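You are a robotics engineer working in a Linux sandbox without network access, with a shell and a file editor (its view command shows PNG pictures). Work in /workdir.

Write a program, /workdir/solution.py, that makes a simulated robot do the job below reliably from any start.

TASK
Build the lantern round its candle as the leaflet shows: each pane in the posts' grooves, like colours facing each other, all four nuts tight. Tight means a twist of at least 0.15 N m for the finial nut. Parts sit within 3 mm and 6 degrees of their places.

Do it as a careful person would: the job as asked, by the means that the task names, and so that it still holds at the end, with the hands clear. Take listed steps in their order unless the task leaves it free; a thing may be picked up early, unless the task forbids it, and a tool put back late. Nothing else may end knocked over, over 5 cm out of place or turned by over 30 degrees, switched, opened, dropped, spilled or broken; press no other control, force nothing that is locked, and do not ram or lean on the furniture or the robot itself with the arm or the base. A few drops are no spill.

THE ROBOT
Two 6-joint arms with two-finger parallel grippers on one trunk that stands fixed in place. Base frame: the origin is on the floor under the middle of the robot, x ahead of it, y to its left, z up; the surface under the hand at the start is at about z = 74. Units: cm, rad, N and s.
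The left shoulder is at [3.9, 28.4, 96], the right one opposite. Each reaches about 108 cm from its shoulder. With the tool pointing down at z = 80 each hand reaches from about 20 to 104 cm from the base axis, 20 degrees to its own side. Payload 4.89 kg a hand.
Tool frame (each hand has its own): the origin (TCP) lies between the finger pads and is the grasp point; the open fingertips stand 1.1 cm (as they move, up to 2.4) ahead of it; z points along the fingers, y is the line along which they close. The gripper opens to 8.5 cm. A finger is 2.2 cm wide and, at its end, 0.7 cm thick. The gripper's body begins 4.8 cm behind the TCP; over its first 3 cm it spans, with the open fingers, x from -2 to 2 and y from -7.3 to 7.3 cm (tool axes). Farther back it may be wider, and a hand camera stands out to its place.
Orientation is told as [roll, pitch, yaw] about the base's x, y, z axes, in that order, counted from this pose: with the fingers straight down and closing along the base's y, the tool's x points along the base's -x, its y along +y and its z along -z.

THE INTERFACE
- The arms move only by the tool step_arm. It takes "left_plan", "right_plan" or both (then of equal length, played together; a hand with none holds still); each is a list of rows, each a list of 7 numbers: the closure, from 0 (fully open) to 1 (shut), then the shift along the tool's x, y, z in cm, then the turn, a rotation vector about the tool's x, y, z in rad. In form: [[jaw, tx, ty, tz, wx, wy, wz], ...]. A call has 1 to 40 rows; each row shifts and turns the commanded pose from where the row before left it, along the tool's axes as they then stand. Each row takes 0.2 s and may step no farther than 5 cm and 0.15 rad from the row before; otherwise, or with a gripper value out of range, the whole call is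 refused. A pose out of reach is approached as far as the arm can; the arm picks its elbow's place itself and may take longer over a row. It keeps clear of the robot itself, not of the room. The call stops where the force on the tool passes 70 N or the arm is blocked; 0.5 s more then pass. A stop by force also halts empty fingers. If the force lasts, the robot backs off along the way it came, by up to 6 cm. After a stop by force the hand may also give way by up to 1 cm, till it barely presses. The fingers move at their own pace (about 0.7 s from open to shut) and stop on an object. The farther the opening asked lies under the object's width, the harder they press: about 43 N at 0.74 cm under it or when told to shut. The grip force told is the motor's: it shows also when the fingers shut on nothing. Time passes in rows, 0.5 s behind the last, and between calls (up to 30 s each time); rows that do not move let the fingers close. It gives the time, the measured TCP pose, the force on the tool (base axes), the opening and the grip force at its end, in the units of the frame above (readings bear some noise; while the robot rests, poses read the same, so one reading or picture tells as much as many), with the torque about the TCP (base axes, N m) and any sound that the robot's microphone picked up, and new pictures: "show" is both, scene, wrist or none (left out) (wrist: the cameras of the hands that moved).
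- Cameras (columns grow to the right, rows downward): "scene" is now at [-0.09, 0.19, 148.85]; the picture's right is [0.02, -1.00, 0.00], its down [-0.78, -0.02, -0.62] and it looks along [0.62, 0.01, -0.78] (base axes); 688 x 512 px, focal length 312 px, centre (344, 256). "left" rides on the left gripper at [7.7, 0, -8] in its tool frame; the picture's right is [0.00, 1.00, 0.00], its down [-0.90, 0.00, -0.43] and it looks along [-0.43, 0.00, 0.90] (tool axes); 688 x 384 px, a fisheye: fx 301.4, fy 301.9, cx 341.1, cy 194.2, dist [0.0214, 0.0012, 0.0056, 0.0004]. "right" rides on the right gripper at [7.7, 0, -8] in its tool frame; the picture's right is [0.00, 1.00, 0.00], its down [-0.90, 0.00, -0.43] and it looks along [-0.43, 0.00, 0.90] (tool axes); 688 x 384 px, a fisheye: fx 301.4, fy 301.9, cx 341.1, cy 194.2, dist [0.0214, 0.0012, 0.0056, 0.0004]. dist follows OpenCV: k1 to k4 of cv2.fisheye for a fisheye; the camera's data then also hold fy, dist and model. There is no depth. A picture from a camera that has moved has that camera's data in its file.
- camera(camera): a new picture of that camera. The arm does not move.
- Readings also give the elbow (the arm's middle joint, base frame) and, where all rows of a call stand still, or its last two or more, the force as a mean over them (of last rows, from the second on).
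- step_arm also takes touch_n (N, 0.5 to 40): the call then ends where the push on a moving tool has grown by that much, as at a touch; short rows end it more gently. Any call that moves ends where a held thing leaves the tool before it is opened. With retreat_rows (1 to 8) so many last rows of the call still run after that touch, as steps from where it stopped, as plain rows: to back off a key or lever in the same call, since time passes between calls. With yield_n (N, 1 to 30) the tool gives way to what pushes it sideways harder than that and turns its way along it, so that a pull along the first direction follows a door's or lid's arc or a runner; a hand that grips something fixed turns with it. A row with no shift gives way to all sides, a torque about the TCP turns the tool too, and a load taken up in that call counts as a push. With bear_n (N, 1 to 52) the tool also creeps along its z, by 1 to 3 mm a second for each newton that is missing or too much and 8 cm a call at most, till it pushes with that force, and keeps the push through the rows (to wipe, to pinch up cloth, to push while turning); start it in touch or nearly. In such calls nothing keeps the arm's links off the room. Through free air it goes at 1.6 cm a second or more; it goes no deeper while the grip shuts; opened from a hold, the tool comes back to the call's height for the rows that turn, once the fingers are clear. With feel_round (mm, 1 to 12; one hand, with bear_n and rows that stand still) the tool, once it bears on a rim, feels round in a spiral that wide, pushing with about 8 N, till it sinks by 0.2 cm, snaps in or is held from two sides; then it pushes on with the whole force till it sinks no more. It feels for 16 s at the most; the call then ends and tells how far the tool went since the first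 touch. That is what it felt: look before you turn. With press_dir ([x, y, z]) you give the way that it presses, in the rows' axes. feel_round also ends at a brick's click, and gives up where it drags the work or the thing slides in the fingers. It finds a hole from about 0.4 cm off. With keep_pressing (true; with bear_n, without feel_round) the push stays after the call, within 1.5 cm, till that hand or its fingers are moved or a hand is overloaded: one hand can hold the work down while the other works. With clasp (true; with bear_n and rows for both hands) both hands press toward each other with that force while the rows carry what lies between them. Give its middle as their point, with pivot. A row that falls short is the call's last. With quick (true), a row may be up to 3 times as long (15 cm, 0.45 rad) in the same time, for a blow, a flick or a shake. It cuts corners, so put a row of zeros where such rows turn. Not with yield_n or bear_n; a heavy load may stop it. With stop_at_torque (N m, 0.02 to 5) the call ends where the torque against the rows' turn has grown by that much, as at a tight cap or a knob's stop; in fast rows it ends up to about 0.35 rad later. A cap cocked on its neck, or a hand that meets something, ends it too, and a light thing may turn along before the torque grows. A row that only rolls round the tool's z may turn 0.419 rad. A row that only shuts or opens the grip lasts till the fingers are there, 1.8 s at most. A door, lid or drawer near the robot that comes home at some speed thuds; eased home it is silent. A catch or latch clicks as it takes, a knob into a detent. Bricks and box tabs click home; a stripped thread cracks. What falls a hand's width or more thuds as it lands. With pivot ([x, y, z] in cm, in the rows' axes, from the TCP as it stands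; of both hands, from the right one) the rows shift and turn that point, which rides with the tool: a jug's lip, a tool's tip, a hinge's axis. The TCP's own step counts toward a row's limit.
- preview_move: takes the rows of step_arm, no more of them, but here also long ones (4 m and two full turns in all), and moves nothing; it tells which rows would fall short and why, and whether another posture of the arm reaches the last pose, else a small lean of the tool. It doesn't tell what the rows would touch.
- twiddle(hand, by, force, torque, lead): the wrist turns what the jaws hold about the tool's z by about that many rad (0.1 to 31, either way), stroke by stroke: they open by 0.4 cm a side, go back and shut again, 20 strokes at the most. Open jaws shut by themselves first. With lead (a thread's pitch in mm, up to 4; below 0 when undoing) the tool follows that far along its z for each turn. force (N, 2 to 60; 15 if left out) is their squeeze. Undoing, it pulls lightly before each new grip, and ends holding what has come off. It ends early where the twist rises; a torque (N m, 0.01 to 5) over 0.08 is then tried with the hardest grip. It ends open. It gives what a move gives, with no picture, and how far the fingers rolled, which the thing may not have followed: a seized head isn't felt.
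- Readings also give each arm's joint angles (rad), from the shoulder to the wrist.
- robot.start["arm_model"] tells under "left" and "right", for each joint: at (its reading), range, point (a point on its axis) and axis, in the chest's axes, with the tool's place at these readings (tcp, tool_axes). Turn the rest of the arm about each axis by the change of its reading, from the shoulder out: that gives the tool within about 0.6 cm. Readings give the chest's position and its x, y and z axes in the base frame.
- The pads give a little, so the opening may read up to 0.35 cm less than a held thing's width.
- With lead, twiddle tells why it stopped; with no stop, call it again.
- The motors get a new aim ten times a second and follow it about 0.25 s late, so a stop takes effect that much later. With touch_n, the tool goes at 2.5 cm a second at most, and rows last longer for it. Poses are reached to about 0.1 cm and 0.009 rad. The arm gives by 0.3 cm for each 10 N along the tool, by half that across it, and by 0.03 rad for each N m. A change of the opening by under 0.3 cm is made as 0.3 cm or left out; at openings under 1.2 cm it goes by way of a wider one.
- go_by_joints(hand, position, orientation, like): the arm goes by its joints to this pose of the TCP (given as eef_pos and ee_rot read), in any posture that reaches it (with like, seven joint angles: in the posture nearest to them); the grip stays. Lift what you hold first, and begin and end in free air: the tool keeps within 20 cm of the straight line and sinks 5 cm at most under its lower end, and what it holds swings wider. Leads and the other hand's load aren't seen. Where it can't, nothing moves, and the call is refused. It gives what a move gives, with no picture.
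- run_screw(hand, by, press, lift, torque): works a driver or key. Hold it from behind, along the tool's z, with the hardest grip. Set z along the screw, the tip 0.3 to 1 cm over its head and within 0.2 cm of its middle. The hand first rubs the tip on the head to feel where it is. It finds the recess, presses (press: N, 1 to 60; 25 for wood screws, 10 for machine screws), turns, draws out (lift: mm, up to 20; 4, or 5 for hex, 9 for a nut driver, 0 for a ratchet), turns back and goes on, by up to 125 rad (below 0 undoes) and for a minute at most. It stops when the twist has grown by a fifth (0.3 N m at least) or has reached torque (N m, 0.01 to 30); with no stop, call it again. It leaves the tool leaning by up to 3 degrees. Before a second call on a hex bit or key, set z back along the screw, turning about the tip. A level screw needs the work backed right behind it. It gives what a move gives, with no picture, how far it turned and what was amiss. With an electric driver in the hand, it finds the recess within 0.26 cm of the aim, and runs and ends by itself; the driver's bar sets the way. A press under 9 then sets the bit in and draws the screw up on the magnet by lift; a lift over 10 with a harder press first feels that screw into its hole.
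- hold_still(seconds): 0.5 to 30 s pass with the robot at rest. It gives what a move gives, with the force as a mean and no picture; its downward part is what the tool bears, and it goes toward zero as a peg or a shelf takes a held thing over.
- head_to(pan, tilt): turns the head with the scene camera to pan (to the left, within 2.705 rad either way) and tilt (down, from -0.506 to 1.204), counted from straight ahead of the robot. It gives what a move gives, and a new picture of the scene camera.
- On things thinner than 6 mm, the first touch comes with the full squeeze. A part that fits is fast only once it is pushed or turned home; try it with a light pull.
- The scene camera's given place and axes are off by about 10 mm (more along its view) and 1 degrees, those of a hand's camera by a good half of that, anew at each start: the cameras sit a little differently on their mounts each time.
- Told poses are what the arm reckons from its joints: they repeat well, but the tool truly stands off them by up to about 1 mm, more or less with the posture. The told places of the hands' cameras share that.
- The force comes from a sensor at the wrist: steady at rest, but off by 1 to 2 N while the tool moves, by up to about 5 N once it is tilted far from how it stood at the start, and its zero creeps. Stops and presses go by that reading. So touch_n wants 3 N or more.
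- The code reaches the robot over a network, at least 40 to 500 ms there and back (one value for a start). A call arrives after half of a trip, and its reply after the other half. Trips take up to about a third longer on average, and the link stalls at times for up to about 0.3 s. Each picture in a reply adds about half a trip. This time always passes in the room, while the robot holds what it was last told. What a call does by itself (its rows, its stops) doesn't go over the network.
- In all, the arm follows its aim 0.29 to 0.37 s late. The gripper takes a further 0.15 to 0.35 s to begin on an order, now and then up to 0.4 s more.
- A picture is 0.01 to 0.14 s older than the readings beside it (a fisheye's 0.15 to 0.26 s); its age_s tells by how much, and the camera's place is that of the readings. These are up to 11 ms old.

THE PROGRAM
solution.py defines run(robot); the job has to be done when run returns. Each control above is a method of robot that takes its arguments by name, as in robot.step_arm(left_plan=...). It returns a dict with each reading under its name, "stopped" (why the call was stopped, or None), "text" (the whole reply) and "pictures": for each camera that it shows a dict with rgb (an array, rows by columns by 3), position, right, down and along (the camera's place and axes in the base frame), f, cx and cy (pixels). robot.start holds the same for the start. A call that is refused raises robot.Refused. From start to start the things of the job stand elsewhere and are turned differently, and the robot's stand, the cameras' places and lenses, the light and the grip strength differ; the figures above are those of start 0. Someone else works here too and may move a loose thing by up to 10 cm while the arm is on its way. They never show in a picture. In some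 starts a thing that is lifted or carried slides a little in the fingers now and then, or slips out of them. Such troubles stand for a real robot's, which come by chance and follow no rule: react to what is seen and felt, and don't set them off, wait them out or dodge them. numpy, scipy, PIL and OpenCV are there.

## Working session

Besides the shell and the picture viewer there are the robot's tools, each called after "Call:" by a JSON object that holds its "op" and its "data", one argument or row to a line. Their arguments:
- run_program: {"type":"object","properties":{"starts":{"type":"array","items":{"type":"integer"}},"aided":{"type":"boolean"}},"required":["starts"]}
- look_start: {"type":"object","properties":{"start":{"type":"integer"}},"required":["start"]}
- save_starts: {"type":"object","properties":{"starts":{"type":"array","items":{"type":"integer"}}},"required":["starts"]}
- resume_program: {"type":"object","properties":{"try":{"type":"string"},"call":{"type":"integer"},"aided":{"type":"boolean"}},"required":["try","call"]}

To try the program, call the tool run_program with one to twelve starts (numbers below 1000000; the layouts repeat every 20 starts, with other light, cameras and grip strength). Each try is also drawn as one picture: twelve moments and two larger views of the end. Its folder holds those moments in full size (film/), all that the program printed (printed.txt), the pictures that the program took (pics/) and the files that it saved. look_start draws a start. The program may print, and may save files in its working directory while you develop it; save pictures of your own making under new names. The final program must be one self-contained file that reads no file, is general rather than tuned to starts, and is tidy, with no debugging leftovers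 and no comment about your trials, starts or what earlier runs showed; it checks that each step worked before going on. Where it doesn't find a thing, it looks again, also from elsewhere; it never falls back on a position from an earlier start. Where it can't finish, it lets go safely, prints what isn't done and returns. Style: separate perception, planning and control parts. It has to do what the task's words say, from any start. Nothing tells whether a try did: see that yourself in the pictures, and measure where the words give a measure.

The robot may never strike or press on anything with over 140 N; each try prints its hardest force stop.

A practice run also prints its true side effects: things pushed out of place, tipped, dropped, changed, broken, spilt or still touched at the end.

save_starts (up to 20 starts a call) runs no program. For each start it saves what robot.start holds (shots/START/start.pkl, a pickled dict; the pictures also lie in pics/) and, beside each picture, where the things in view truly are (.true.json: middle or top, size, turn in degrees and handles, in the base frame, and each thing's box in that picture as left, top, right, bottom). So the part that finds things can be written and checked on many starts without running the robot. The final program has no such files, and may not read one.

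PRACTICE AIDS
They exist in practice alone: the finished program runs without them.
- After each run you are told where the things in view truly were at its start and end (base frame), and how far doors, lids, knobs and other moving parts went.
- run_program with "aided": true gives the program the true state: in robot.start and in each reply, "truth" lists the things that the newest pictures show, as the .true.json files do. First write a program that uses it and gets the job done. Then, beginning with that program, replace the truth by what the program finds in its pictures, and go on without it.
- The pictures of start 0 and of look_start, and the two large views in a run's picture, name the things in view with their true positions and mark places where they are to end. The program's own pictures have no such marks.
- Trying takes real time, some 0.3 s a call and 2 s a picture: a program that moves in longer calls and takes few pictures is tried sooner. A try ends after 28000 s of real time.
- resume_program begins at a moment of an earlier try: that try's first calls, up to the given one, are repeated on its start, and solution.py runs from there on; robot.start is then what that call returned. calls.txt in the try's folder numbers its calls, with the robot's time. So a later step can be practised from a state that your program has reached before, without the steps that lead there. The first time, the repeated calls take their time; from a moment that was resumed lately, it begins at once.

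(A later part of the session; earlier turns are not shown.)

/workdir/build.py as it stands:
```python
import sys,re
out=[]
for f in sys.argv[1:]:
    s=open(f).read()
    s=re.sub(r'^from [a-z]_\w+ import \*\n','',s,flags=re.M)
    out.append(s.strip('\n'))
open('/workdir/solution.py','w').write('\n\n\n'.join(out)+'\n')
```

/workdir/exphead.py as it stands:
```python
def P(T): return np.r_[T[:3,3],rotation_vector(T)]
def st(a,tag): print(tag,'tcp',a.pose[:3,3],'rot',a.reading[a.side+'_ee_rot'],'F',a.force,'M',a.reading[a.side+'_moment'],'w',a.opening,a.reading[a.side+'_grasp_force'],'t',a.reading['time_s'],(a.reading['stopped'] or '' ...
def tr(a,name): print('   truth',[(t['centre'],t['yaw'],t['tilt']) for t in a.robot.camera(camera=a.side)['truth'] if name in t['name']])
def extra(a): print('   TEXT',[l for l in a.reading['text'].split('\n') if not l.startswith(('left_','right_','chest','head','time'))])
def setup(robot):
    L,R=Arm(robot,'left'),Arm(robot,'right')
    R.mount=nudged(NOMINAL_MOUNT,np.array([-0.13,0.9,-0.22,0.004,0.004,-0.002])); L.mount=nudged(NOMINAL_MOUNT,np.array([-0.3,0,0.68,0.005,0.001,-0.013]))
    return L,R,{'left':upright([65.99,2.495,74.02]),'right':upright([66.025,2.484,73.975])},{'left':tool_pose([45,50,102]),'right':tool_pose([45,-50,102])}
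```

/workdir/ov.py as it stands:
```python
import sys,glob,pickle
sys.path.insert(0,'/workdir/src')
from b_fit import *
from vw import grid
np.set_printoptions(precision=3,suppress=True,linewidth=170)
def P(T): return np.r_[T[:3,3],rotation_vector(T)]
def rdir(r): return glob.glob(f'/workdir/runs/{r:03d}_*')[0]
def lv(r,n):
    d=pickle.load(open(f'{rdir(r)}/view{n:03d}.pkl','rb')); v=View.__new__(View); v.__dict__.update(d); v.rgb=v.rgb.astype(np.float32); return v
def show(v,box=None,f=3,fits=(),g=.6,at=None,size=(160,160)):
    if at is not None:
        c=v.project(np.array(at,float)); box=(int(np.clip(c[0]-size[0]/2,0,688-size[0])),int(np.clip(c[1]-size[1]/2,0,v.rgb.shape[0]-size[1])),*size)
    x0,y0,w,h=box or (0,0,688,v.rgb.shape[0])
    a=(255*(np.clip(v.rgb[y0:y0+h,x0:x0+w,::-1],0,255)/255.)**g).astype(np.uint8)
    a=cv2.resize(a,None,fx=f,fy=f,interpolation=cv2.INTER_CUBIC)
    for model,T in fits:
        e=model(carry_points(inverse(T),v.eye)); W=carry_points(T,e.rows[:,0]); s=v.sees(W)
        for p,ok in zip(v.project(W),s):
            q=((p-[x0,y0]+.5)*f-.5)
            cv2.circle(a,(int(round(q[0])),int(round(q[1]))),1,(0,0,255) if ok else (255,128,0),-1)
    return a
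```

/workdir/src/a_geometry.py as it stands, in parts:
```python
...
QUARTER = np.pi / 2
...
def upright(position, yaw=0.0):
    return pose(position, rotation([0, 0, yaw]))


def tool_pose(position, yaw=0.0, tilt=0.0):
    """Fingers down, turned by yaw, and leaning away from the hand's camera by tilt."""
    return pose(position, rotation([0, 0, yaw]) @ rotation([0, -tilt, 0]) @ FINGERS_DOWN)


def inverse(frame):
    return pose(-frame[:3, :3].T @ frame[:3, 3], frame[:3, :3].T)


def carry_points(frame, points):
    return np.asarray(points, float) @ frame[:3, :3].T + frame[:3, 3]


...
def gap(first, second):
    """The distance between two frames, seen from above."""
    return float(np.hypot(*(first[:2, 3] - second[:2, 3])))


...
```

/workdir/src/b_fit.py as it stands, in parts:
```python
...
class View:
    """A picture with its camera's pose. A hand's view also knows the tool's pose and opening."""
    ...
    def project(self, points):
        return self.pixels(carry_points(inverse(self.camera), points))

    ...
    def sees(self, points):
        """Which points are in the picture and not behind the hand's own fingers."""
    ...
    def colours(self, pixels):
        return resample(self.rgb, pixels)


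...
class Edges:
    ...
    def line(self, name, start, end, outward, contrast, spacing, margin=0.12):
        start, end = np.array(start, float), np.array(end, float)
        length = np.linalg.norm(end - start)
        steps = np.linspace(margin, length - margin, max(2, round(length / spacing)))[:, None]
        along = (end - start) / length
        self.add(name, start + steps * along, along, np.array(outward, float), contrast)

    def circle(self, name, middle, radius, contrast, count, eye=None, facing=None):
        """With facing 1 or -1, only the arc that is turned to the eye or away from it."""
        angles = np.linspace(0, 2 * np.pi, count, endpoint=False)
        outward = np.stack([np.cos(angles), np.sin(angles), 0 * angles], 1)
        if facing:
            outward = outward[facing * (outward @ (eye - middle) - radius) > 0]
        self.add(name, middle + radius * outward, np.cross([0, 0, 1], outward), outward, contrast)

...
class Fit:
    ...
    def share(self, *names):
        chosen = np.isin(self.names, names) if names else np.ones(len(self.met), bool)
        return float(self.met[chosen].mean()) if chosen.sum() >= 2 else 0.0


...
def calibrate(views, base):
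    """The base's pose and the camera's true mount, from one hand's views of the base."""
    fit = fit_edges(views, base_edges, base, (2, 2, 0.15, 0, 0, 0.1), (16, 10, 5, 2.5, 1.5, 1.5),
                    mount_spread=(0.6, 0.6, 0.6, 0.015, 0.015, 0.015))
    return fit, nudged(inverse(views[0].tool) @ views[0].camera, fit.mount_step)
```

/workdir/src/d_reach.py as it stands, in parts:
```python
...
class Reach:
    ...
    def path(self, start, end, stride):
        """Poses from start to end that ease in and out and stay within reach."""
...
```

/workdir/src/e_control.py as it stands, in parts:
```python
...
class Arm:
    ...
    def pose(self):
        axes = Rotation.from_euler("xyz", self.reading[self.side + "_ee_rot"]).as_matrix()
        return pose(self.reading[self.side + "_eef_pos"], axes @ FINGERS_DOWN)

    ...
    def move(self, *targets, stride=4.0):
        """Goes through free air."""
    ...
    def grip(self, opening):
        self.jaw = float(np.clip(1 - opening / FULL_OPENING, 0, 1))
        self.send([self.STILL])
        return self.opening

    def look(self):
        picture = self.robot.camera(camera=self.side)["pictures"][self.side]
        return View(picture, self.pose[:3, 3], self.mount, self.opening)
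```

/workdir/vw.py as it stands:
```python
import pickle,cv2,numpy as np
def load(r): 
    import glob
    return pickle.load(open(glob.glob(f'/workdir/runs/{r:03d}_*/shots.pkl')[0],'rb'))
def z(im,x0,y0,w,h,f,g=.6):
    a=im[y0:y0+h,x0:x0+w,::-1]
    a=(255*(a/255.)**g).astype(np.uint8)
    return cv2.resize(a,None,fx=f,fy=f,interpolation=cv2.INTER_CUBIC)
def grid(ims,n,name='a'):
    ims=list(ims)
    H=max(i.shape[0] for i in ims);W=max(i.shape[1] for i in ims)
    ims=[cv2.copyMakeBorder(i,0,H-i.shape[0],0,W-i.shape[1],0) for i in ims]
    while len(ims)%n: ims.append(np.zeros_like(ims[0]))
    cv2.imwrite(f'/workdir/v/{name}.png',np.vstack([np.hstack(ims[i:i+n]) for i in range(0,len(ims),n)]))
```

Call:
{"op": "run_program", "data": {
  "starts": [1,2,3,5,6,7,8,9],
  "aided": true
}}

```text
start 1: the program ran to its end; ended at 178 s after 93 calls; force stops 0; side effects: none; picture: runs/016_start1/film.png
truly, at the start (base frame, cm): lantern candle middle [56.6, -4.8, 76.9], turned 125.0 degrees; grooved post middle [83.0, 24.0, 80.9], turned -99.0 degrees; grooved post middle [82.0, 17.4, 80.9], turned -99.0 degrees; grooved post middle [89.5, 23.0, 80.9], turned -99.0 degrees; grooved post middle [88.5, 16.5, 80.9], turned -99.0 degrees; amber pane middle [74.2, -17.3, 80.2], turned 4.0 degrees; violet pane middle [75.1, -29.2, 80.2], turned 4.0 degrees; amber pane middle [74.5, -21.3, 80.2], turned 4.0 degrees; violet pane middle [74.8, -25.2, 80.2], turned 4.0 degrees; lantern roof middle [67.8, 20.9, 76.1], turned 129.0 degrees; finial nut middle [48.5, -27.4, 75.1], turned 151.0 degrees; finial nut middle [84.8, -37.8, 75.1], turned -156.0 degrees; finial nut middle [85.8, -15.9, 75.1], turned 52.0 degrees; finial nut middle [71.0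, -34.9, 75.1], turned 69.0 degrees; pane rack middle [74.6, -23.2, 75.7], turned -86.0 degrees; lantern base middle [76.0, -2.5, 80.7], turned -90.0 degrees
truly, at the end (base frame, cm): lantern candle middle [56.6, -4.8, 76.9], turned 125.0 degrees; grooved post middle [83.0, 24.0, 80.9], turned -99.0 degrees; grooved post middle [82.0, 17.4, 80.9], turned -99.0 degrees; grooved post middle [89.5, 23.0, 80.9], turned -99.0 degrees; grooved post middle [88.5, 16.5, 80.9], turned -99.0 degrees; amber pane middle [74.2, -17.3, 80.2], turned 4.0 degrees; violet pane middle [75.1, -29.2, 80.2], turned 4.0 degrees; amber pane middle [74.5, -21.3, 80.2], turned 4.0 degrees; violet pane middle [74.8, -25.2, 80.2], turned 4.0 degrees; lantern roof middle [67.8, 20.9, 76.1], turned 129.0 degrees; finial nut middle [48.5, -27.4, 75.1], turned 151.0 degrees; finial nut middle [84.8, -37.8, 75.1], turned -156.0 degrees; finial nut middle [85.8, -15.9, 75.1], turned 52.0 degrees; finial nut middle [71.0, -34.9, 75.1], turned 69.0 degrees
[{'name': 'leaflet', 'centre': [104.9, -2.5, 87.3], 'size': [42.0, 19.3, 26.5], 'yaw': -90.0, 'tilt': 0, 'foot_top_z': [74.0, 100.5]}]

start 2: the program ran to its end; ended at 204 s after 89 calls; force stops 0; side effects: none; picture: runs/016_start2/film.png
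truly, at the start (base frame, cm): lantern candle middle [52.8, 16.5, 76.9], turned 7.0 degrees; grooved post middle [73.6, 34.0, 80.9], turned -108.0 degrees; grooved post middle [71.5, 27.7, 80.9], turned -108.0 degrees; grooved post middle [79.9, 31.9, 80.9], turned -108.0 degrees; grooved post middle [77.8, 25.6, 80.9], turned -108.0 degrees; amber pane middle [75.4, -3.3, 80.2], turned 16.0 degrees; violet pane middle [78.8, -14.8, 80.2], turned 16.0 degrees; amber pane middle [76.5, -7.2, 80.2], turned 16.0 degrees; violet pane middle [77.7, -11.0, 80.2], turned 16.0 degrees; lantern roof middle [49.4, 31.4, 76.1], turned -133.0 degrees; finial nut middle [60.6, 18.2, 75.1], turned 79.0 degrees; finial nut middle [87.3, -8.4, 75.1], turned 3.0 degrees; finial nut middle [82.8, 3.9, 75.1], turned 102.0 degrees; finial nut middle [82.4, 15.2, 75.1], turned 27.0 degrees; pane rack middle [77.1, -9.1, 75.7], turned -74.0 degrees; lantern base middle [71.0, 12.5, 80.7], turned -90.0 degrees
truly, at the end (base frame, cm): lantern candle middle [52.8, 16.5, 76.9], turned 7.0 degrees; grooved post middle [73.6, 34.0, 80.9], turned -108.0 degrees; grooved post middle [71.5, 27.7, 80.9], turned -108.0 degrees; grooved post middle [79.9, 31.9, 80.9], turned -108.0 degrees; grooved post middle [77.8, 25.6, 80.9], turned -108.0 degrees; amber pane middle [75.4, -3.3, 80.2], turned 16.0 degrees; violet pane middle [78.8, -14.8, 80.2], turned 16.0 degrees; amber pane middle [76.5, -7.2, 80.2], turned 16.0 degrees; violet pane middle [77.7, -11.0, 80.2], turned 16.0 degrees; lantern roof middle [49.4, 31.4, 76.1], turned -133.0 degrees; finial nut middle [60.6, 18.2, 75.1], turned 79.0 degrees; finial nut middle [87.3, -8.4, 75.1], turned 3.0 degrees; finial nut middle [82.8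, 3.9, 75.1], turned 102.0 degrees; finial nut middle [82.4, 15.2, 75.1], turned 27.0 degrees
[{'name': 'leaflet', 'centre': [99.9, 12.5, 87.3], 'size': [42.0, 19.3, 26.5], 'yaw': -90.0, 'tilt': 0, 'foot_top_z': [74.0, 100.5]}]

start 3: the program ran to its end; ended at 189 s after 89 calls; force stops 0; side effects: none; picture: runs/016_start3/film.png
truly, at the start (base frame, cm): lantern candle middle [56.4, -2.1, 76.9], turned 109.0 degrees; grooved post middle [72.4, 22.3, 80.9], turned -61.0 degrees; grooved post middle [75.6, 16.5, 80.9], turned -61.0 degrees; grooved post middle [78.1, 25.5, 80.9], turned -61.0 degrees; grooved post middle [81.4, 19.8, 80.9], turned -61.0 degrees; amber pane middle [83.6, -14.8, 80.2], turned 4.0 degrees; violet pane middle [84.4, -26.7, 80.2], turned 4.0 degrees; amber pane middle [83.9, -18.7, 80.2], turned 4.0 degrees; violet pane middle [84.1, -22.7, 80.2], turned 4.0 degrees; lantern roof middle [54.0, 12.1, 76.1], turned 97.0 degrees; finial nut middle [63.3, -11.4, 75.1], turned 150.0 degrees; finial nut middle [71.0, -15.7, 75.1], turned 100.0 degrees; finial nut middle [66.0, -24.1, 75.1], turned 55.0 degrees; finial nut middle [56.9, -23.5, 75.1], turned -170.0 degrees; pane rack middle [84.0, -20.7, 75.7], turned -86.0 degrees; peg board middle [76.9, 21.0, 75.5], turned -61.0 degrees
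truly, at the end (base frame, cm): lantern candle middle [56.4, -2.1, 76.9], turned 109.0 degrees; grooved post middle [72.4, 22.3, 80.9], turned -61.0 degrees; grooved post middle [75.6, 16.5, 80.9], turned -61.0 degrees; grooved post middle [78.1, 25.5, 80.9], turned -61.0 degrees; grooved post middle [81.4, 19.8, 80.9], turned -61.0 degrees; amber pane middle [83.6, -14.8, 80.2], turned 4.0 degrees; violet pane middle [84.4, -26.7, 80.2], turned 4.0 degrees; amber pane middle [83.9, -18.7, 80.2], turned 4.0 degrees; violet pane middle [84.1, -22.7, 80.2], turned 4.0 degrees; lantern roof middle [54.0, 12.1, 76.1], turned 97.0 degrees; finial nut middle [63.3, -11.4, 75.1], turned 150.0 degrees; finial nut middle [71.0, -15.7, 75.1], turned 100.0 degrees; finial nut middle [66.0, -24.1, 75.1], turned 55.0 degrees; finial nut middle [56.9, -23.5, 75.1], turned -170.0 degrees
[{'name': 'leaflet', 'centre': [104.0, 7.9, 87.3], 'size': [42.0, 19.3, 26.5], 'yaw': -93.0, 'tilt': 0, 'foot_top_z': [74.0, 100.5]}]

start 5: the program ran to its end; ended at 184 s after 88 calls; force stops 0; side effects: none; picture: runs/016_start5/film.png
truly, at the start (base frame, cm): lantern candle middle [60.3, -8.4, 76.9], turned 133.0 degrees; grooved post middle [81.6, 25.6, 80.9], turned -77.0 degrees; grooved post middle [83.0, 19.2, 80.9], turned -77.0 degrees; grooved post middle [88.0, 27.1, 80.9], turned -77.0 degrees; grooved post middle [89.5, 20.7, 80.9], turned -77.0 degrees; amber pane middle [77.5, -18.8, 80.2], turned 29.0 degrees; violet pane middle [83.2, -29.3, 80.2], turned 29.0 degrees; amber pane middle [79.4, -22.3, 80.2], turned 29.0 degrees; violet pane middle [81.3, -25.8, 80.2], turned 29.0 degrees; lantern roof middle [57.1, 20.1, 76.1], turned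 68.0 degrees; finial nut middle [71.8, 14.3, 75.1], turned 36.0 degrees; finial nut middle [51.6, -5.4, 75.1], turned -148.0 degrees; finial nut middle [89.0, -4.6, 75.1], turned 45.0 degrees; finial nut middle [66.6, -34.6, 75.1], turned -114.0 degrees; peg board middle [85.5, 23.2, 75.5], turned -77.0 degrees
truly, at the end (base frame, cm): lantern candle middle [60.3, -8.4, 76.9], turned 133.0 degrees; grooved post middle [81.6, 25.6, 80.9], turned -77.0 degrees; grooved post middle [83.0, 19.2, 80.9], turned -77.0 degrees; grooved post middle [88.0, 27.1, 80.9], turned -77.0 degrees; grooved post middle [89.5, 20.7, 80.9], turned -77.0 degrees; amber pane middle [77.5, -18.8, 80.2], turned 29.0 degrees; violet pane middle [83.2, -29.3, 80.2], turned 29.0 degrees; amber pane middle [79.4, -22.3, 80.2], turned 29.0 degrees; violet pane middle [81.3, -25.8, 80.2], turned 29.0 degrees; lantern roof middle [57.1, 20.1, 76.1], turned 68.0 degrees; finial nut middle [71.8, 14.3, 75.1], turned 36.0 degrees; finial nut middle [51.6, -5.4, 75.1], turned -148.0 degrees; finial nut middle [89.0, -4.6, 75.1], turned 45.0 degrees; finial nut middle [66.6, -34.6, 75.1], turned -114.0 degrees
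[{'name': 'leaflet', 'centre': [105.2, -4.3, 87.3], 'size': [42.0, 19.3, 26.5], 'yaw': -89.0, 'tilt': 0, 'foot_top_z': [74.0, 100.5]}]

start 6: the program ran to its end; ended at 178 s after 96 calls; force stops 0; side effects: none; picture: runs/016_start6/film.png
truly, at the start (base frame, cm): lantern candle middle [58.6, -24.5, 76.9], turned 6.0 degrees; grooved post middle [63.1, 26.4, 80.9], turned -86.0 degrees; grooved post middle [63.5, 19.8, 80.9], turned -86.0 degrees; grooved post middle [69.7, 26.9, 80.9], turned -86.0 degrees; grooved post middle [70.1, 20.3, 80.9], turned -86.0 degrees; amber pane middle [71.7, -15.5, 80.2], turned 26.0 degrees; violet pane middle [76.9, -26.3, 80.2], turned 26.0 degrees; amber pane middle [73.4, -19.1, 80.2], turned 26.0 degrees; violet pane middle [75.1, -22.7, 80.2], turned 26.0 degrees; lantern roof middle [45.2, 5.6, 76.1], turned -57.0 degrees; finial nut middle [57.8, -12.6, 75.1], turned -169.0 degrees; finial nut middle [77.9, -2.5, 75.1], turned -19.0 degrees; finial nut middle [61.3, -30.1, 75.1], turned -8.0 degrees; finial nut middle [42.4, -24.0, 75.1], turned 103.0 degrees; peg board middle [66.6, 23.3, 75.5], turned -86.0 degrees; pane rack middle [74.3, -20.9, 75.7], turned -64.0 degrees
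truly, at the end (base frame, cm): lantern candle middle [58.6, -24.5, 76.9], turned 6.0 degrees; grooved post middle [63.1, 26.4, 80.9], turned -86.0 degrees; grooved post middle [63.5, 19.8, 80.9], turned -86.0 degrees; grooved post middle [69.7, 26.9, 80.9], turned -86.0 degrees; grooved post middle [70.1, 20.3, 80.9], turned -86.0 degrees; amber pane middle [71.7, -15.5, 80.2], turned 26.0 degrees; violet pane middle [76.9, -26.3, 80.2], turned 26.0 degrees; amber pane middle [73.4, -19.1, 80.2], turned 26.0 degrees; violet pane middle [75.1, -22.7, 80.2], turned 26.0 degrees; lantern roof middle [45.2, 5.6, 76.1], turned -57.0 degrees; finial nut middle [57.8, -12.6, 75.1], turned -169.0 degrees; finial nut middle [77.9, -2.5, 75.1], turned -19.0 degrees; finial nut middle [61.3, -30.1, 75.1], turned -8.0 degrees; finial nut middle [42.4, -24.0, 75.1], turned 103.0 degrees; peg board middle [66.6, 23.3, 75.5], turned -86.0 degrees
[{'name': 'leaflet', 'centre': [94.2, -2.6, 87.3], 'size': [42.0, 19.3, 26.5], 'yaw': -91.0, 'tilt': 0, 'foot_top_z': [74.0, 100.5]}]

start 7: the program ran to its end; ended at 197 s after 89 calls; force stops 0; side effects: none; picture: runs/016_start7/film.png
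truly, at the start (base frame, cm): lantern candle middle [83.1, -27.1, 76.9], turned -35.0 degrees; grooved post middle [82.1, 40.6, 80.9], turned -96.0 degrees; grooved post middle [81.4, 34.0, 80.9], turned -96.0 degrees; grooved post middle [88.6, 40.0, 80.9], turned -96.0 degrees; grooved post middle [88.0, 33.4, 80.9], turned -96.0 degrees; amber pane middle [81.1, -0.5, 80.2], turned -5.0 degrees; violet pane middle [80.0, -12.4, 80.2], turned -5.0 degrees; amber pane middle [80.7, -4.5, 80.2], turned -5.0 degrees; violet pane middle [80.3, -8.5, 80.2], turned -5.0 degrees; lantern roof middle [60.2, 35.1, 76.1], turned -37.0 degrees; finial nut middle [71.4, -14.2, 75.1], turned 128.0 degrees; finial nut middle [59.6, -23.5, 75.1], turned -97.0 degrees; finial nut middle [65.9, -0.8, 75.1], turned -48.0 degrees; finial nut middle [61.8, -14.9, 75.1], turned -92.0 degrees; pane rack middle [80.5, -6.5, 75.7], turned -95.0 degrees; lantern base middle [76.0, 12.5, 80.7], turned -90.0 degrees
truly, at the end (base frame, cm): lantern candle middle [83.1, -27.1, 76.9], turned -35.0 degrees; grooved post middle [82.1, 40.6, 80.9], turned -96.0 degrees; grooved post middle [81.4, 34.0, 80.9], turned -96.0 degrees; grooved post middle [88.6, 40.0, 80.9], turned -96.0 degrees; grooved post middle [88.0, 33.4, 80.9], turned -96.0 degrees; amber pane middle [81.1, -0.5, 80.2], turned -5.0 degrees; violet pane middle [80.0, -12.4, 80.2], turned -5.0 degrees; amber pane middle [80.7, -4.5, 80.2], turned -5.0 degrees; violet pane middle [80.3, -8.5, 80.2], turned -5.0 degrees; lantern roof middle [60.2, 35.1, 76.1], turned -37.0 degrees; finial nut middle [71.4, -14.2, 75.1], turned 128.0 degrees; finial nut middle [59.6, -23.5, 75.1], turned -97.0 degrees; finial nut middle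 [65.9, -0.8, 75.1], turned -48.0 degrees; finial nut middle [61.8, -14.9, 75.1], turned -92.0 degrees
[{'name': 'leaflet', 'centre': [104.7, 0.6, 87.3], 'size': [42.0, 19.3, 26.5], 'yaw': -91.0, 'tilt': 0, 'foot_top_z': [74.0, 100.5]}]

start 8: the program ran to its end; ended at 175 s after 90 calls; force stops 0; side effects: none; picture: runs/016_start8/film.png
truly, at the start (base frame, cm): lantern candle middle [52.4, 20.4, 76.9], turned 44.0 degrees; grooved post middle [68.7, 35.7, 80.9], turned -81.0 degrees; grooved post middle [69.8, 29.2, 80.9], turned -81.0 degrees; grooved post middle [75.2, 36.8, 80.9], turned -81.0 degrees; grooved post middle [76.3, 30.3, 80.9], turned -81.0 degrees; amber pane middle [77.8, -7.0, 80.2], turned -35.0 degrees; violet pane middle [71.0, -16.9, 80.2], turned -35.0 degrees; amber pane middle [75.5, -10.3, 80.2], turned -35.0 degrees; violet pane middle [73.3, -13.6, 80.2], turned -35.0 degrees; lantern roof middle [44.8, 33.1, 76.1], turned -167.0 degrees; finial nut middle [44.7, 10.2, 75.1], turned 26.0 degrees; finial nut middle [57.1, -8.7, 75.1], turned -92.0 degrees; finial nut middle [48.3, -3.2, 75.1], turned -85.0 degrees; finial nut middle [47.5, -17.8, 75.1], turned 165.0 degrees; pane rack middle [74.4, -12.0, 75.7], turned -125.0 degrees; peg board middle [72.5, 33.0, 75.5], turned -81.0 degrees
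truly, at the end (base frame, cm): lantern candle middle [52.4, 20.4, 76.9], turned 44.0 degrees; grooved post middle [68.7, 35.7, 80.9], turned -81.0 degrees; grooved post middle [69.8, 29.2, 80.9], turned -81.0 degrees; grooved post middle [75.2, 36.8, 80.9], turned -81.0 degrees; grooved post middle [76.3, 30.3, 80.9], turned -81.0 degrees; amber pane middle [77.8, -7.0, 80.2], turned -35.0 degrees; violet pane middle [71.0, -16.9, 80.2], turned -35.0 degrees; amber pane middle [75.5, -10.3, 80.2], turned -35.0 degrees; violet pane middle [73.3, -13.6, 80.2], turned -35.0 degrees; lantern roof middle [44.8, 33.1, 76.1], turned -167.0 degrees; finial nut middle [44.7, 10.2, 75.1], turned 26.0 degrees; finial nut middle [57.1, -8.7, 75.1], turned -92.0 degrees; finial nut middle [48.3, -3.2, 75.1], turned -85.0 degrees; finial nut middle [47.5, -17.8, 75.1], turned 165.0 degrees; peg board middle [72.5, 33.0, 75.5], turned -81.0 degrees
[{'name': 'leaflet', 'centre': [95.2, 6.3, 87.3], 'size': [42.0, 19.3, 26.5], 'yaw': -89.0, 'tilt': 0, 'foot_top_z': [74.0, 100.5]}]

start 9: the program ran to its end; ended at 159 s after 89 calls; force stops 0; side effects: none; picture: runs/016_start9/film.png
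truly, at the start (base frame, cm): lantern candle middle [45.1, -14.7, 76.9], turned 44.0 degrees; grooved post middle [66.2, 20.8, 80.9], turned -81.0 degrees; grooved post middle [67.2, 14.3, 80.9], turned -81.0 degrees; grooved post middle [72.7, 21.9, 80.9], turned -81.0 degrees; grooved post middle [73.7, 15.4, 80.9], turned -81.0 degrees; amber pane middle [73.5, -8.7, 80.2], turned -6.0 degrees; violet pane middle [72.2, -20.6, 80.2], turned -6.0 degrees; amber pane middle [73.0, -12.7, 80.2], turned -6.0 degrees; violet pane middle [72.6, -16.7, 80.2], turned -6.0 degrees; lantern roof middle [54.6, 20.4, 76.1], turned 92.0 degrees; finial nut middle [85.1, 2.2, 75.1], turned -162.0 degrees; finial nut middle [62.2, -17.5, 75.1], turned -54.0 degrees; finial nut middle [60.6, -8.6, 75.1], turned -66.0 degrees; finial nut middle [73.9, -31.9, 75.1], turned -115.0 degrees; pane rack middle [72.8, -14.7, 75.7], turned -96.0 degrees; peg board middle [70.0, 18.1, 75.5], turned -81.0 degrees
truly, at the end (base frame, cm): lantern candle middle [45.1, -14.7, 76.9], turned 44.0 degrees; grooved post middle [66.2, 20.8, 80.9], turned -81.0 degrees; grooved post middle [67.2, 14.3, 80.9], turned -81.0 degrees; grooved post middle [72.7, 21.9, 80.9], turned -81.0 degrees; grooved post middle [73.7, 15.4, 80.9], turned -81.0 degrees; amber pane middle [73.5, -8.7, 80.2], turned -6.0 degrees; violet pane middle [72.2, -20.6, 80.2], turned -6.0 degrees; amber pane middle [73.0, -12.7, 80.2], turned -6.0 degrees; violet pane middle [72.6, -16.7, 80.2], turned -6.0 degrees; lantern roof middle [54.6, 20.4, 76.1], turned 92.0 degrees; finial nut middle [85.1, 2.2, 75.1], turned -162.0 degrees; finial nut middle [62.2, -17.5, 75.1], turned -54.0 degrees; finial nut middle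 [60.6, -8.6, 75.1], turned -66.0 degrees; finial nut middle [73.9, -31.9, 75.1], turned -115.0 degrees
[{'name': 'leaflet', 'centre': [98.5, 0.9, 87.3], 'size': [42.0, 19.3, 26.5], 'yaw': -89.0, 'tilt': 0, 'foot_top_z': [74.0, 100.5]}]
```

```bash
ls /workdir/runs/01[56]*/data.pkl
```

```text
/workdir/runs/015_start0/data.pkl
/workdir/runs/016_start1/data.pkl
/workdir/runs/016_start2/data.pkl
/workdir/runs/016_start3/data.pkl
/workdir/runs/016_start5/data.pkl
/workdir/runs/016_start6/data.pkl
/workdir/runs/016_start7/data.pkl
/workdir/runs/016_start8/data.pkl
/workdir/runs/016_start9/data.pkl
```

```bash
cd /workdir && cat > dat.py <<'EOF'
from ov import *
import os
def starts(): return sorted({int(p.split('start')[1].split('/')[0]) for p in glob.glob('/workdir/runs/*/data.pkl')})
def load(s):
    D,T=pickle.load(open(sorted(glob.glob(f'/workdir/runs/*_start{s}/data.pkl'))[-1],'rb')); V=[]
    for d in D:
        v=View.__new__(View); v.__dict__.update(d); v.rgb=v.rgb.astype(np.float32); V.append(v)
    by={}
    for t in T: by.setdefault(t['name'],[]).append(t)
    return V,by
def tp(t): return upright([*t['centre'][:2],t['foot_top_z'][0]],np.radians(t['yaw']))
def calibrated(s):
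    f=f'/workdir/v/cal{s}.pkl'; V,by=load(s)
    if not os.path.exists(f):
        M={}
        for h in('left','right'):
            fit,M[h]=calibrate([v for v in V if v.side==h and v.tag=='cal'],upright([*by['lantern base'][0]['centre'][:2],74]))
            print(s,h,P(inverse(upright(tp(by['lantern base'][0])[:3,3]))@fit.pose),fit.mount_step,round(fit.share(),2))
        pickle.dump(M,open(f,'wb'))
    M=pickle.load(open(f,'rb'))
    for v in V: v.camera=v.tool@M[v.side]
    return V,by
EOF
python -c "
from dat import *
for s in starts(): calibrated(s)
V,by=load(2)
grid([show(v,f=.75,g=1) for v in V if v.tag=='survey'],3)
V,by=load(0)
grid([show(v,f=1.4,g=.6) for v in V if v.tag=='hand'],1,'b')
"
```

```text
0 left [-0.033 -0.011  0.001  0.     0.     0.001] [-0.326  0.521  0.642 -0.01   0.008 -0.007] 0.93
0 right [ 0.018 -0.001  0.029  0.     0.    -0.001] [-0.06   0.336 -0.774 -0.004 -0.003 -0.005] 0.93
1 left [-0.007 -0.003  0.04   0.     0.    -0.002] [-0.4   -0.266 -0.412 -0.006  0.005 -0.002] 0.93
1 right [-0.015  0.011  0.016  0.     0.    -0.001] [ 0.351 -0.033  0.312  0.004  0.    -0.001] 0.93
2 left [ 0.053 -0.045  0.025  0.     0.    -0.004] [ 0.537 -0.111  0.052  0.016 -0.008 -0.003] 0.92
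2 right [-0.035 -0.009  0.103  0.     0.    -0.002] [0.355 0.262 0.57  0.002 0.002 0.004] 0.95
3 left [0.025 0.025 0.031 0.    0.    0.002] [-0.003 -0.284  0.818 -0.002  0.002  0.004] 0.93
3 right [ 0.015 -0.022  0.011  0.     0.     0.004] [ 0.004 -0.219  0.478 -0.002  0.002 -0.016] 0.95
5 left [0.062 0.018 0.068 0.    0.    0.001] [ 0.405 -0.077 -0.284  0.005  0.003  0.005] 0.92
5 right [ 0.107  0.011  0.045  0.     0.    -0.001] [-0.313  0.558 -0.445  0.009  0.009  0.006] 0.92
6 left [0.094 0.067 0.103 0.    0.    0.003] [ 0.656 -0.13  -0.765 -0.    -0.005 -0.009] 0.92
6 right [ 0.036 -0.011 -0.014  0.     0.     0.003] [ 0.017  0.002 -1.351  0.014  0.007 -0.004] 0.93
7 left [-0.058 -0.094  0.095  0.     0.    -0.001] [-0.319  0.271 -0.396 -0.012 -0.003  0.002] 0.94
7 right [ 0.043 -0.013  0.109  0.     0.     0.   ] [ 0.215  0.458 -0.048  0.004  0.008 -0.004] 0.94
8 left [-0.021 -0.026  0.029  0.     0.    -0.002] [ 0.304  0.009 -1.209 -0.005  0.     0.004] 0.92
8 right [ 0.037 -0.056  0.045  0.     0.     0.002] [-0.384  0.329  0.166  0.012  0.006 -0.01 ] 0.92
9 left [-0.035 -0.083 -0.025  0.     0.    -0.001] [ 0.528  0.23   0.71  -0.011 -0.012 -0.006] 0.93
9 right [-0.031  0.036 -0.01   0.     0.     0.   ] [-0.808  0.226  1.211 -0.     0.003 -0.003] 0.93Traceback (most recent call last):
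  File "<string>", line 7, in <module>
    grid([show(v,f=1.4,g=.6) for v in V if v.tag=='hand'],1,'b')
    ~~~~^^^^^^^^^^^^^^^^^^^^^^^^^^^^^^^^^^^^^^^^^^^^^^^^^^^^^^^^
  File "/workdir/vw.py", line 11, in grid
    H=max(i.shape[0] for i in ims);W=max(i.shape[1] for i in ims)
ValueError: max() iterable argument is empty
```

View /workdir/v/a.png

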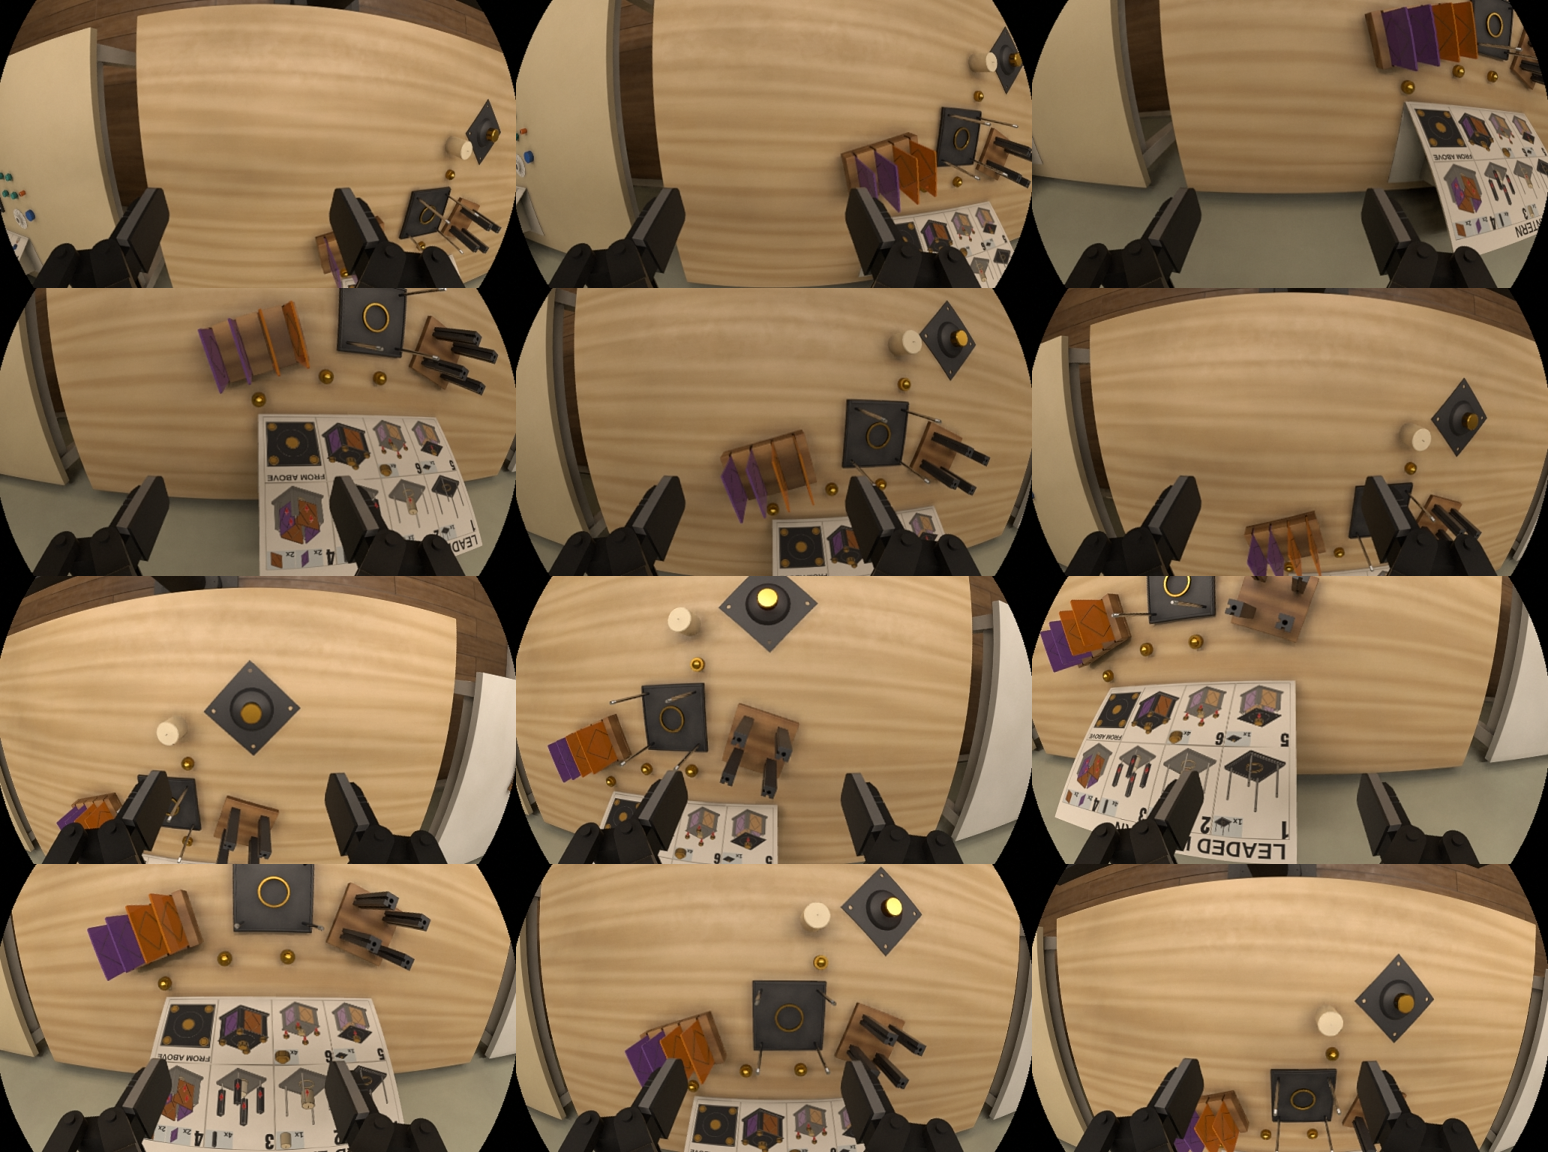

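```bash
cd /workdir && cat > col.py <<'EOF'
from dat import *
gx,gy=np.meshgrid(np.arange(38,92,1.),np.arange(-42,42,1.)); G=np.stack([gx,gy,0*gx+74],-1).reshape(-1,3)
def feat(c): 
    L=np.log(np.maximum(c,0)+6); return np.stack([L[...,0]-L[...,1],L[...,2]-L[...,1],L[...,1]],-1)
rng=np.random.default_rng(0)
def disc(r,z,n=30,r0=0):
    a=rng.uniform(0,7,n); q=np.sqrt(rng.uniform(r0**2,r*r,n)); return np.stack([q*np.cos(a),q*np.sin(a),0*a+z],1)
def face(n=30): return np.stack([rng.uniform(-4,4,n),np.zeros(n),rng.uniform(9,10.5,n)],1)
cls={'lantern base':disc(5,1.2,r0=3),'lantern roof':disc(6,.3,r0=4.5),'grooved post':disc(.6,10.5),'lantern candle':disc(1.9,5.4,r0=.6),'finial nut':disc(1.05,1.3),'amber pane':face(),'violet pane':face(),'peg board':disc(2,1.4),'pane rack':disc(1.2,3.4),'knob':disc(1.5,4.2),'leaflet':None}
cols=[(255,0,0),(255,128,0),(128,0,0),(0,160,0),(0,200,200),(0,100,255),(255,0,255),(0,0,255),(0,0,128),(0,255,0)]
A=np.full((700,1400,3),255,np.uint8)
def plot(f,c):
    for u,w,l in f:
        cv2.circle(A,(int(350+u*450),int(350-w*230)),1,c,-1); cv2.circle(A,(int(1130+l*190),int(350-w*230)),1,c,-1)
S={}
for s in starts():
    V,by=calibrated(s)
    for v in V:
        if v.tag!='survey': continue
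        f=feat(v.colours(v.project(G[v.sees(G)]))); wood=np.median(f,0); plot((f-wood)[::12],(150,150,150)); S.setdefault('wood',[]).append(f-wood);S.setdefault('woodabs',[]).append(wood[None])
        for (n,pts),c in zip(cls.items(),cols):
            for t in by.get(n if n!='knob' else 'lantern roof',[]):
                W=carry_points(tp(t),pts); k=v.sees(W)
                if gap(tp(t),v.camera)<28 and k.any(): f=feat(v.colours(v.project(W[k])))-wood; plot(f[::3],c); S.setdefault(n,[]).append(f)
for n,l in S.items(): print(n,np.percentile(np.concatenate(l),[3,25,50,75,97],axis=0).T.round(2).tolist())
cv2.imwrite('v/a.png',A)
EOF
python col.py
```

```text
wood [[-0.13, -0.01, 0.0, 0.02, 0.32], [-0.61, -0.03, 0.0, 0.03, 0.28], [-1.18, -0.24, 0.0, 0.09, 0.21]]
woodabs [[0.13, 0.17, 0.18, 0.2, 0.26], [-0.38, -0.34, -0.33, -0.31, -0.27], [4.77, 4.9, 4.98, 5.08, 5.2]]
lantern candle [[-0.11, -0.09, -0.08, -0.08, -0.07], [0.09, 0.11, 0.12, 0.13, 0.14], [0.14, 0.29, 0.33, 0.38, 0.42]]
finial nut [[-0.06, 0.1, 0.15, 0.2, 0.3], [-2.05, -1.29, -0.91, -0.62, -0.27], [-1.01, -0.75, -0.56, -0.17, 0.37]]
amber pane [[0.28, 0.35, 0.41, 0.47, 0.54], [-1.75, -1.24, -0.92, -0.7, -0.42], [-0.95, -0.8, -0.69, -0.53, -0.37]]
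violet pane [[0.17, 0.22, 0.25, 0.3, 0.37], [0.54, 0.69, 0.76, 0.84, 0.94], [-1.3, -1.1, -0.93, -0.76, -0.64]]
pane rack [[0.07, 0.12, 0.27, 0.43, 0.51], [-1.56, -1.01, -0.12, 0.46, 0.86], [-1.23, -0.93, -0.79, -0.61, -0.36]]
lantern base [[-0.16, -0.14, -0.13, -0.12, -0.06], [0.12, 0.24, 0.25, 0.27, 0.29], [-1.17, -1.0, -0.85, -0.66, -0.48]]
lantern roof [[-0.15, -0.14, -0.13, -0.12, -0.1], [0.23, 0.26, 0.27, 0.28, 0.29], [-1.09, -0.85, -0.68, -0.55, -0.47]]
knob [[-0.21, -0.1, 0.1, 0.13, 0.15], [-0.98, -0.83, -0.76, -0.41, 0.11], [-0.73, -0.44, 0.04, 0.43, 0.59]]
grooved post [[-0.18, -0.16, -0.14, -0.12, -0.02], [0.12, 0.24, 0.27, 0.28, 0.31], [-2.74, -1.45, -0.95, -0.76, -0.48]]
peg board [[-0.14, 0.07, 0.12, 0.15, 0.18], [-0.19, -0.12, -0.08, 0.03, 0.28], [-1.18, -0.76, -0.63, -0.5, -0.31]]
```

View /workdir/v/a.png

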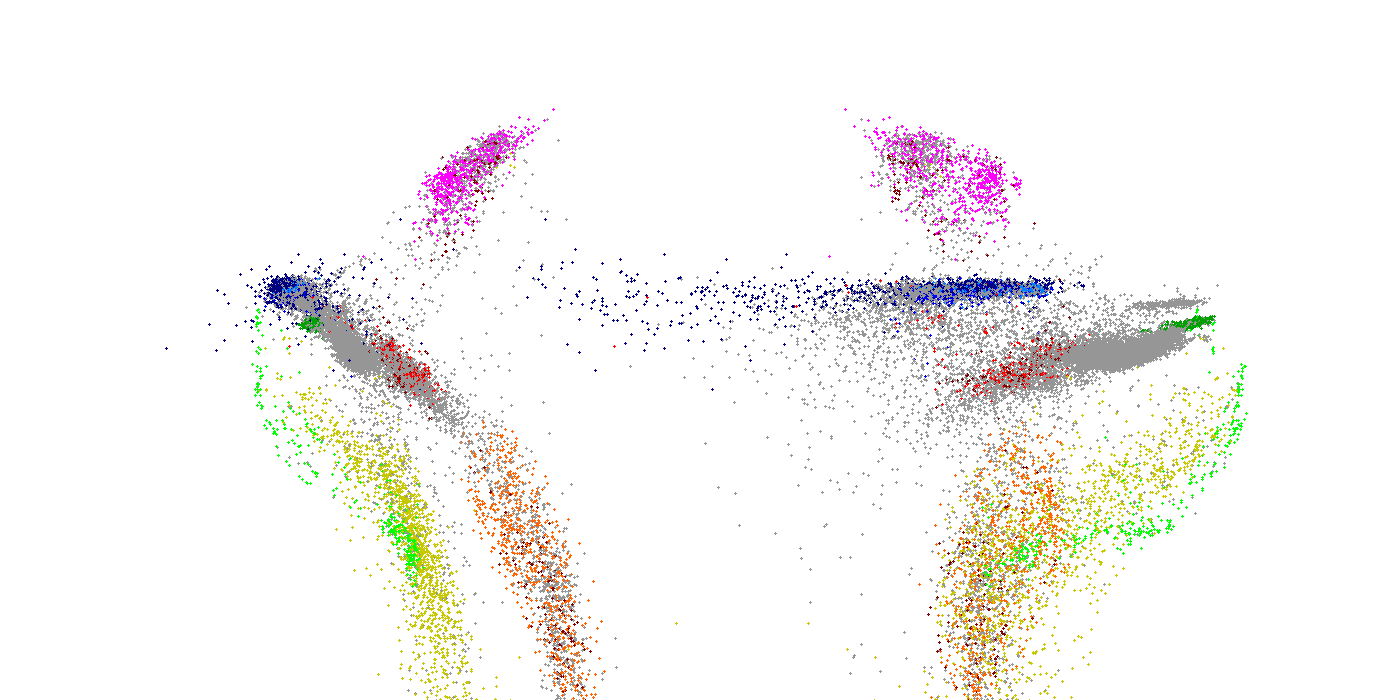

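```bash
cd /workdir && cat > exp13.py <<'EOF'
def run(robot):
    L,R,B,park=setup(robot)
    L.move(tool_pose([48,12,104])); R.move(tool_pose([48,-40,106]),tool_pose([48,-24,104],QUARTER,1.35))
    R.look(); print(L.pose.tolist())
    L.move(tool_pose([48,12,104],QUARTER)); R.look(); print(L.pose.tolist()); L.grip(3.6); R.look()
    L.move(tool_pose([48,12,104],-QUARTER)); R.look(); print(L.pose.tolist())
EOF
python build.py src/a_geometry.py src/b_fit.py src/d_reach.py src/e_control.py dbg.py exphead.py exp13.py
```

```text
(no output)
```

Call:
{"op": "run_program", "data": {
  "starts": [4],
  "aided": true
}}

```text
start 4: the program ran to its end; ended at 21 s after 9 calls; force stops 0; side effects: none; picture: runs/017_start4/film.png
truly, at the start (base frame, cm): lantern candle middle [55.6, -33.1, 76.9], turned -29.0 degrees; grooved post middle [67.4, 20.9, 80.9], turned -94.0 degrees; grooved post middle [66.9, 14.3, 80.9], turned -94.0 degrees; grooved post middle [73.9, 20.4, 80.9], turned -94.0 degrees; grooved post middle [73.5, 13.9, 80.9], turned -94.0 degrees; amber pane middle [75.8, -9.6, 80.2], turned 6.0 degrees; violet pane middle [77.0, -21.5, 80.2], turned 6.0 degrees; amber pane middle [76.2, -13.5, 80.2], turned 6.0 degrees; violet pane middle [76.6, -17.5, 80.2], turned 6.0 degrees; lantern roof middle [48.8, 20.9, 76.1], turned -4.0 degrees; finial nut middle [66.6, -12.1, 75.1], turned -30.0 degrees; finial nut middle [54.1, -12.7, 75.1], turned -108.0 degrees; finial nut middle [69.1, -32.4, 75.1], turned -145.0 degrees; finial nut middle [47.8, -13.1, 75.1], turned -46.0 degrees; peg board middle [70.4, 17.4, 75.5], turned -94.0 degrees; lantern base middle [66.0, 2.5, 80.7], turned -90.0 degrees
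truly, at the end (base frame, cm): lantern candle middle [55.6, -33.1, 76.9], turned -29.0 degrees; grooved post middle [67.4, 20.9, 80.9], turned -94.0 degrees; grooved post middle [66.9, 14.3, 80.9], turned -94.0 degrees; grooved post middle [73.9, 20.4, 80.9], turned -94.0 degrees; grooved post middle [73.5, 13.9, 80.9], turned -94.0 degrees; amber pane middle [75.8, -9.6, 80.2], turned 6.0 degrees; violet pane middle [77.0, -21.5, 80.2], turned 6.0 degrees; amber pane middle [76.2, -13.5, 80.2], turned 6.0 degrees; violet pane middle [76.6, -17.5, 80.2], turned 6.0 degrees; lantern roof middle [48.8, 20.9, 76.1], turned -4.0 degrees; finial nut middle [66.6, -12.1, 75.1], turned -30.0 degrees; finial nut middle [54.1, -12.7, 75.1], turned -108.0 degrees; finial nut middle [69.1, -32.4, 75.1], turned -145.0 degrees; finial nut middle [47.8, -13.1, 75.1], turned -46.0 degrees; lantern base middle [66.0, 2.5, 80.7], turned -90.0 degrees; peg board middle [70.4, 17.4, 75.5], turned -94.0 degrees
   [view 0 t=8 run]
[[-0.9999980000006667, 0.0019999986666669333, 0.0, 47.98], [0.0019999986666669333, 0.9999980000006667, 0.0, 12.01], [0.0, 0.0, -1.0, 104.02], [0.0, 0.0, 0.0, 1.0]]
   [view 1 t=8 run]
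[[0.00020367320369513164, -0.999997979259321, -0.0019999986251841868, 47.99], [-0.999999979258613, -0.0002036727963487528, -4.073461358261761e-07, 12.02], [2.168404344971009e-19, 0.0019999986666669333, -0.9999980000006667, 104.03], [0.0, 0.0, 0.0, 1.0]]
   [view 2 t=8 run]
   [view 3 t=8 run]
[[0.002203667014191557, 0.9999970675071019, -0.0010044047429480997, 47.97], [0.9999955719187081, -0.0022056703131744793, -0.0019977891394454654, 12.0], [-0.0019999986666669337, -0.000999997833334342, -0.9999975000017085, 104.04], [0.0, 0.0, 0.0, 1.0]]
```

```bash
cd /workdir && python - <<'EOF'
from ov import *
Ts=[np.array(eval(l)) for l in open(rdir(17)+'/printed.txt') if l.startswith('[[')]
ims=[]
for n,T,ax,off in((0,Ts[0],0,0),(1,Ts[1],1,0),(2,Ts[1],1,0),(3,Ts[2],1,7.7)):
    v=lv(17,n); a,z=np.meshgrid(np.arange(-12,14,.04),np.arange(-32,4,.04)); p=np.zeros(a.shape+(3,)); p[...,ax]=a; p[...,2]=z
    if ax==1: p[...,0]=off
    im=np.clip(v.colours(v.project(carry_points(T,p))),0,255)[...,::-1]; im=np.ascontiguousarray((255*(im/255)**.55).astype(np.uint8))
    for k in range(-12,14,2): cv2.line(im,(int((k+12)/.04),0),(int((k+12)/.04),900),(0,255,0) if k else (0,0,255),1); cv2.putText(im,str(k),(int((k+12)/.04),15),0,.5,(0,0,255),1)
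    for k in range(-32,4,2): cv2.line(im,(0,int((k+32)/.04)),(900,int((k+32)/.04)),(0,255,0) if k else (0,0,255),1); cv2.putText(im,str(k),(0,int((k+32)/.04)),0,.5,(0,0,255),1)
    ims.append(im)
grid(ims,2)
EOF
```

```text
(no output)
```

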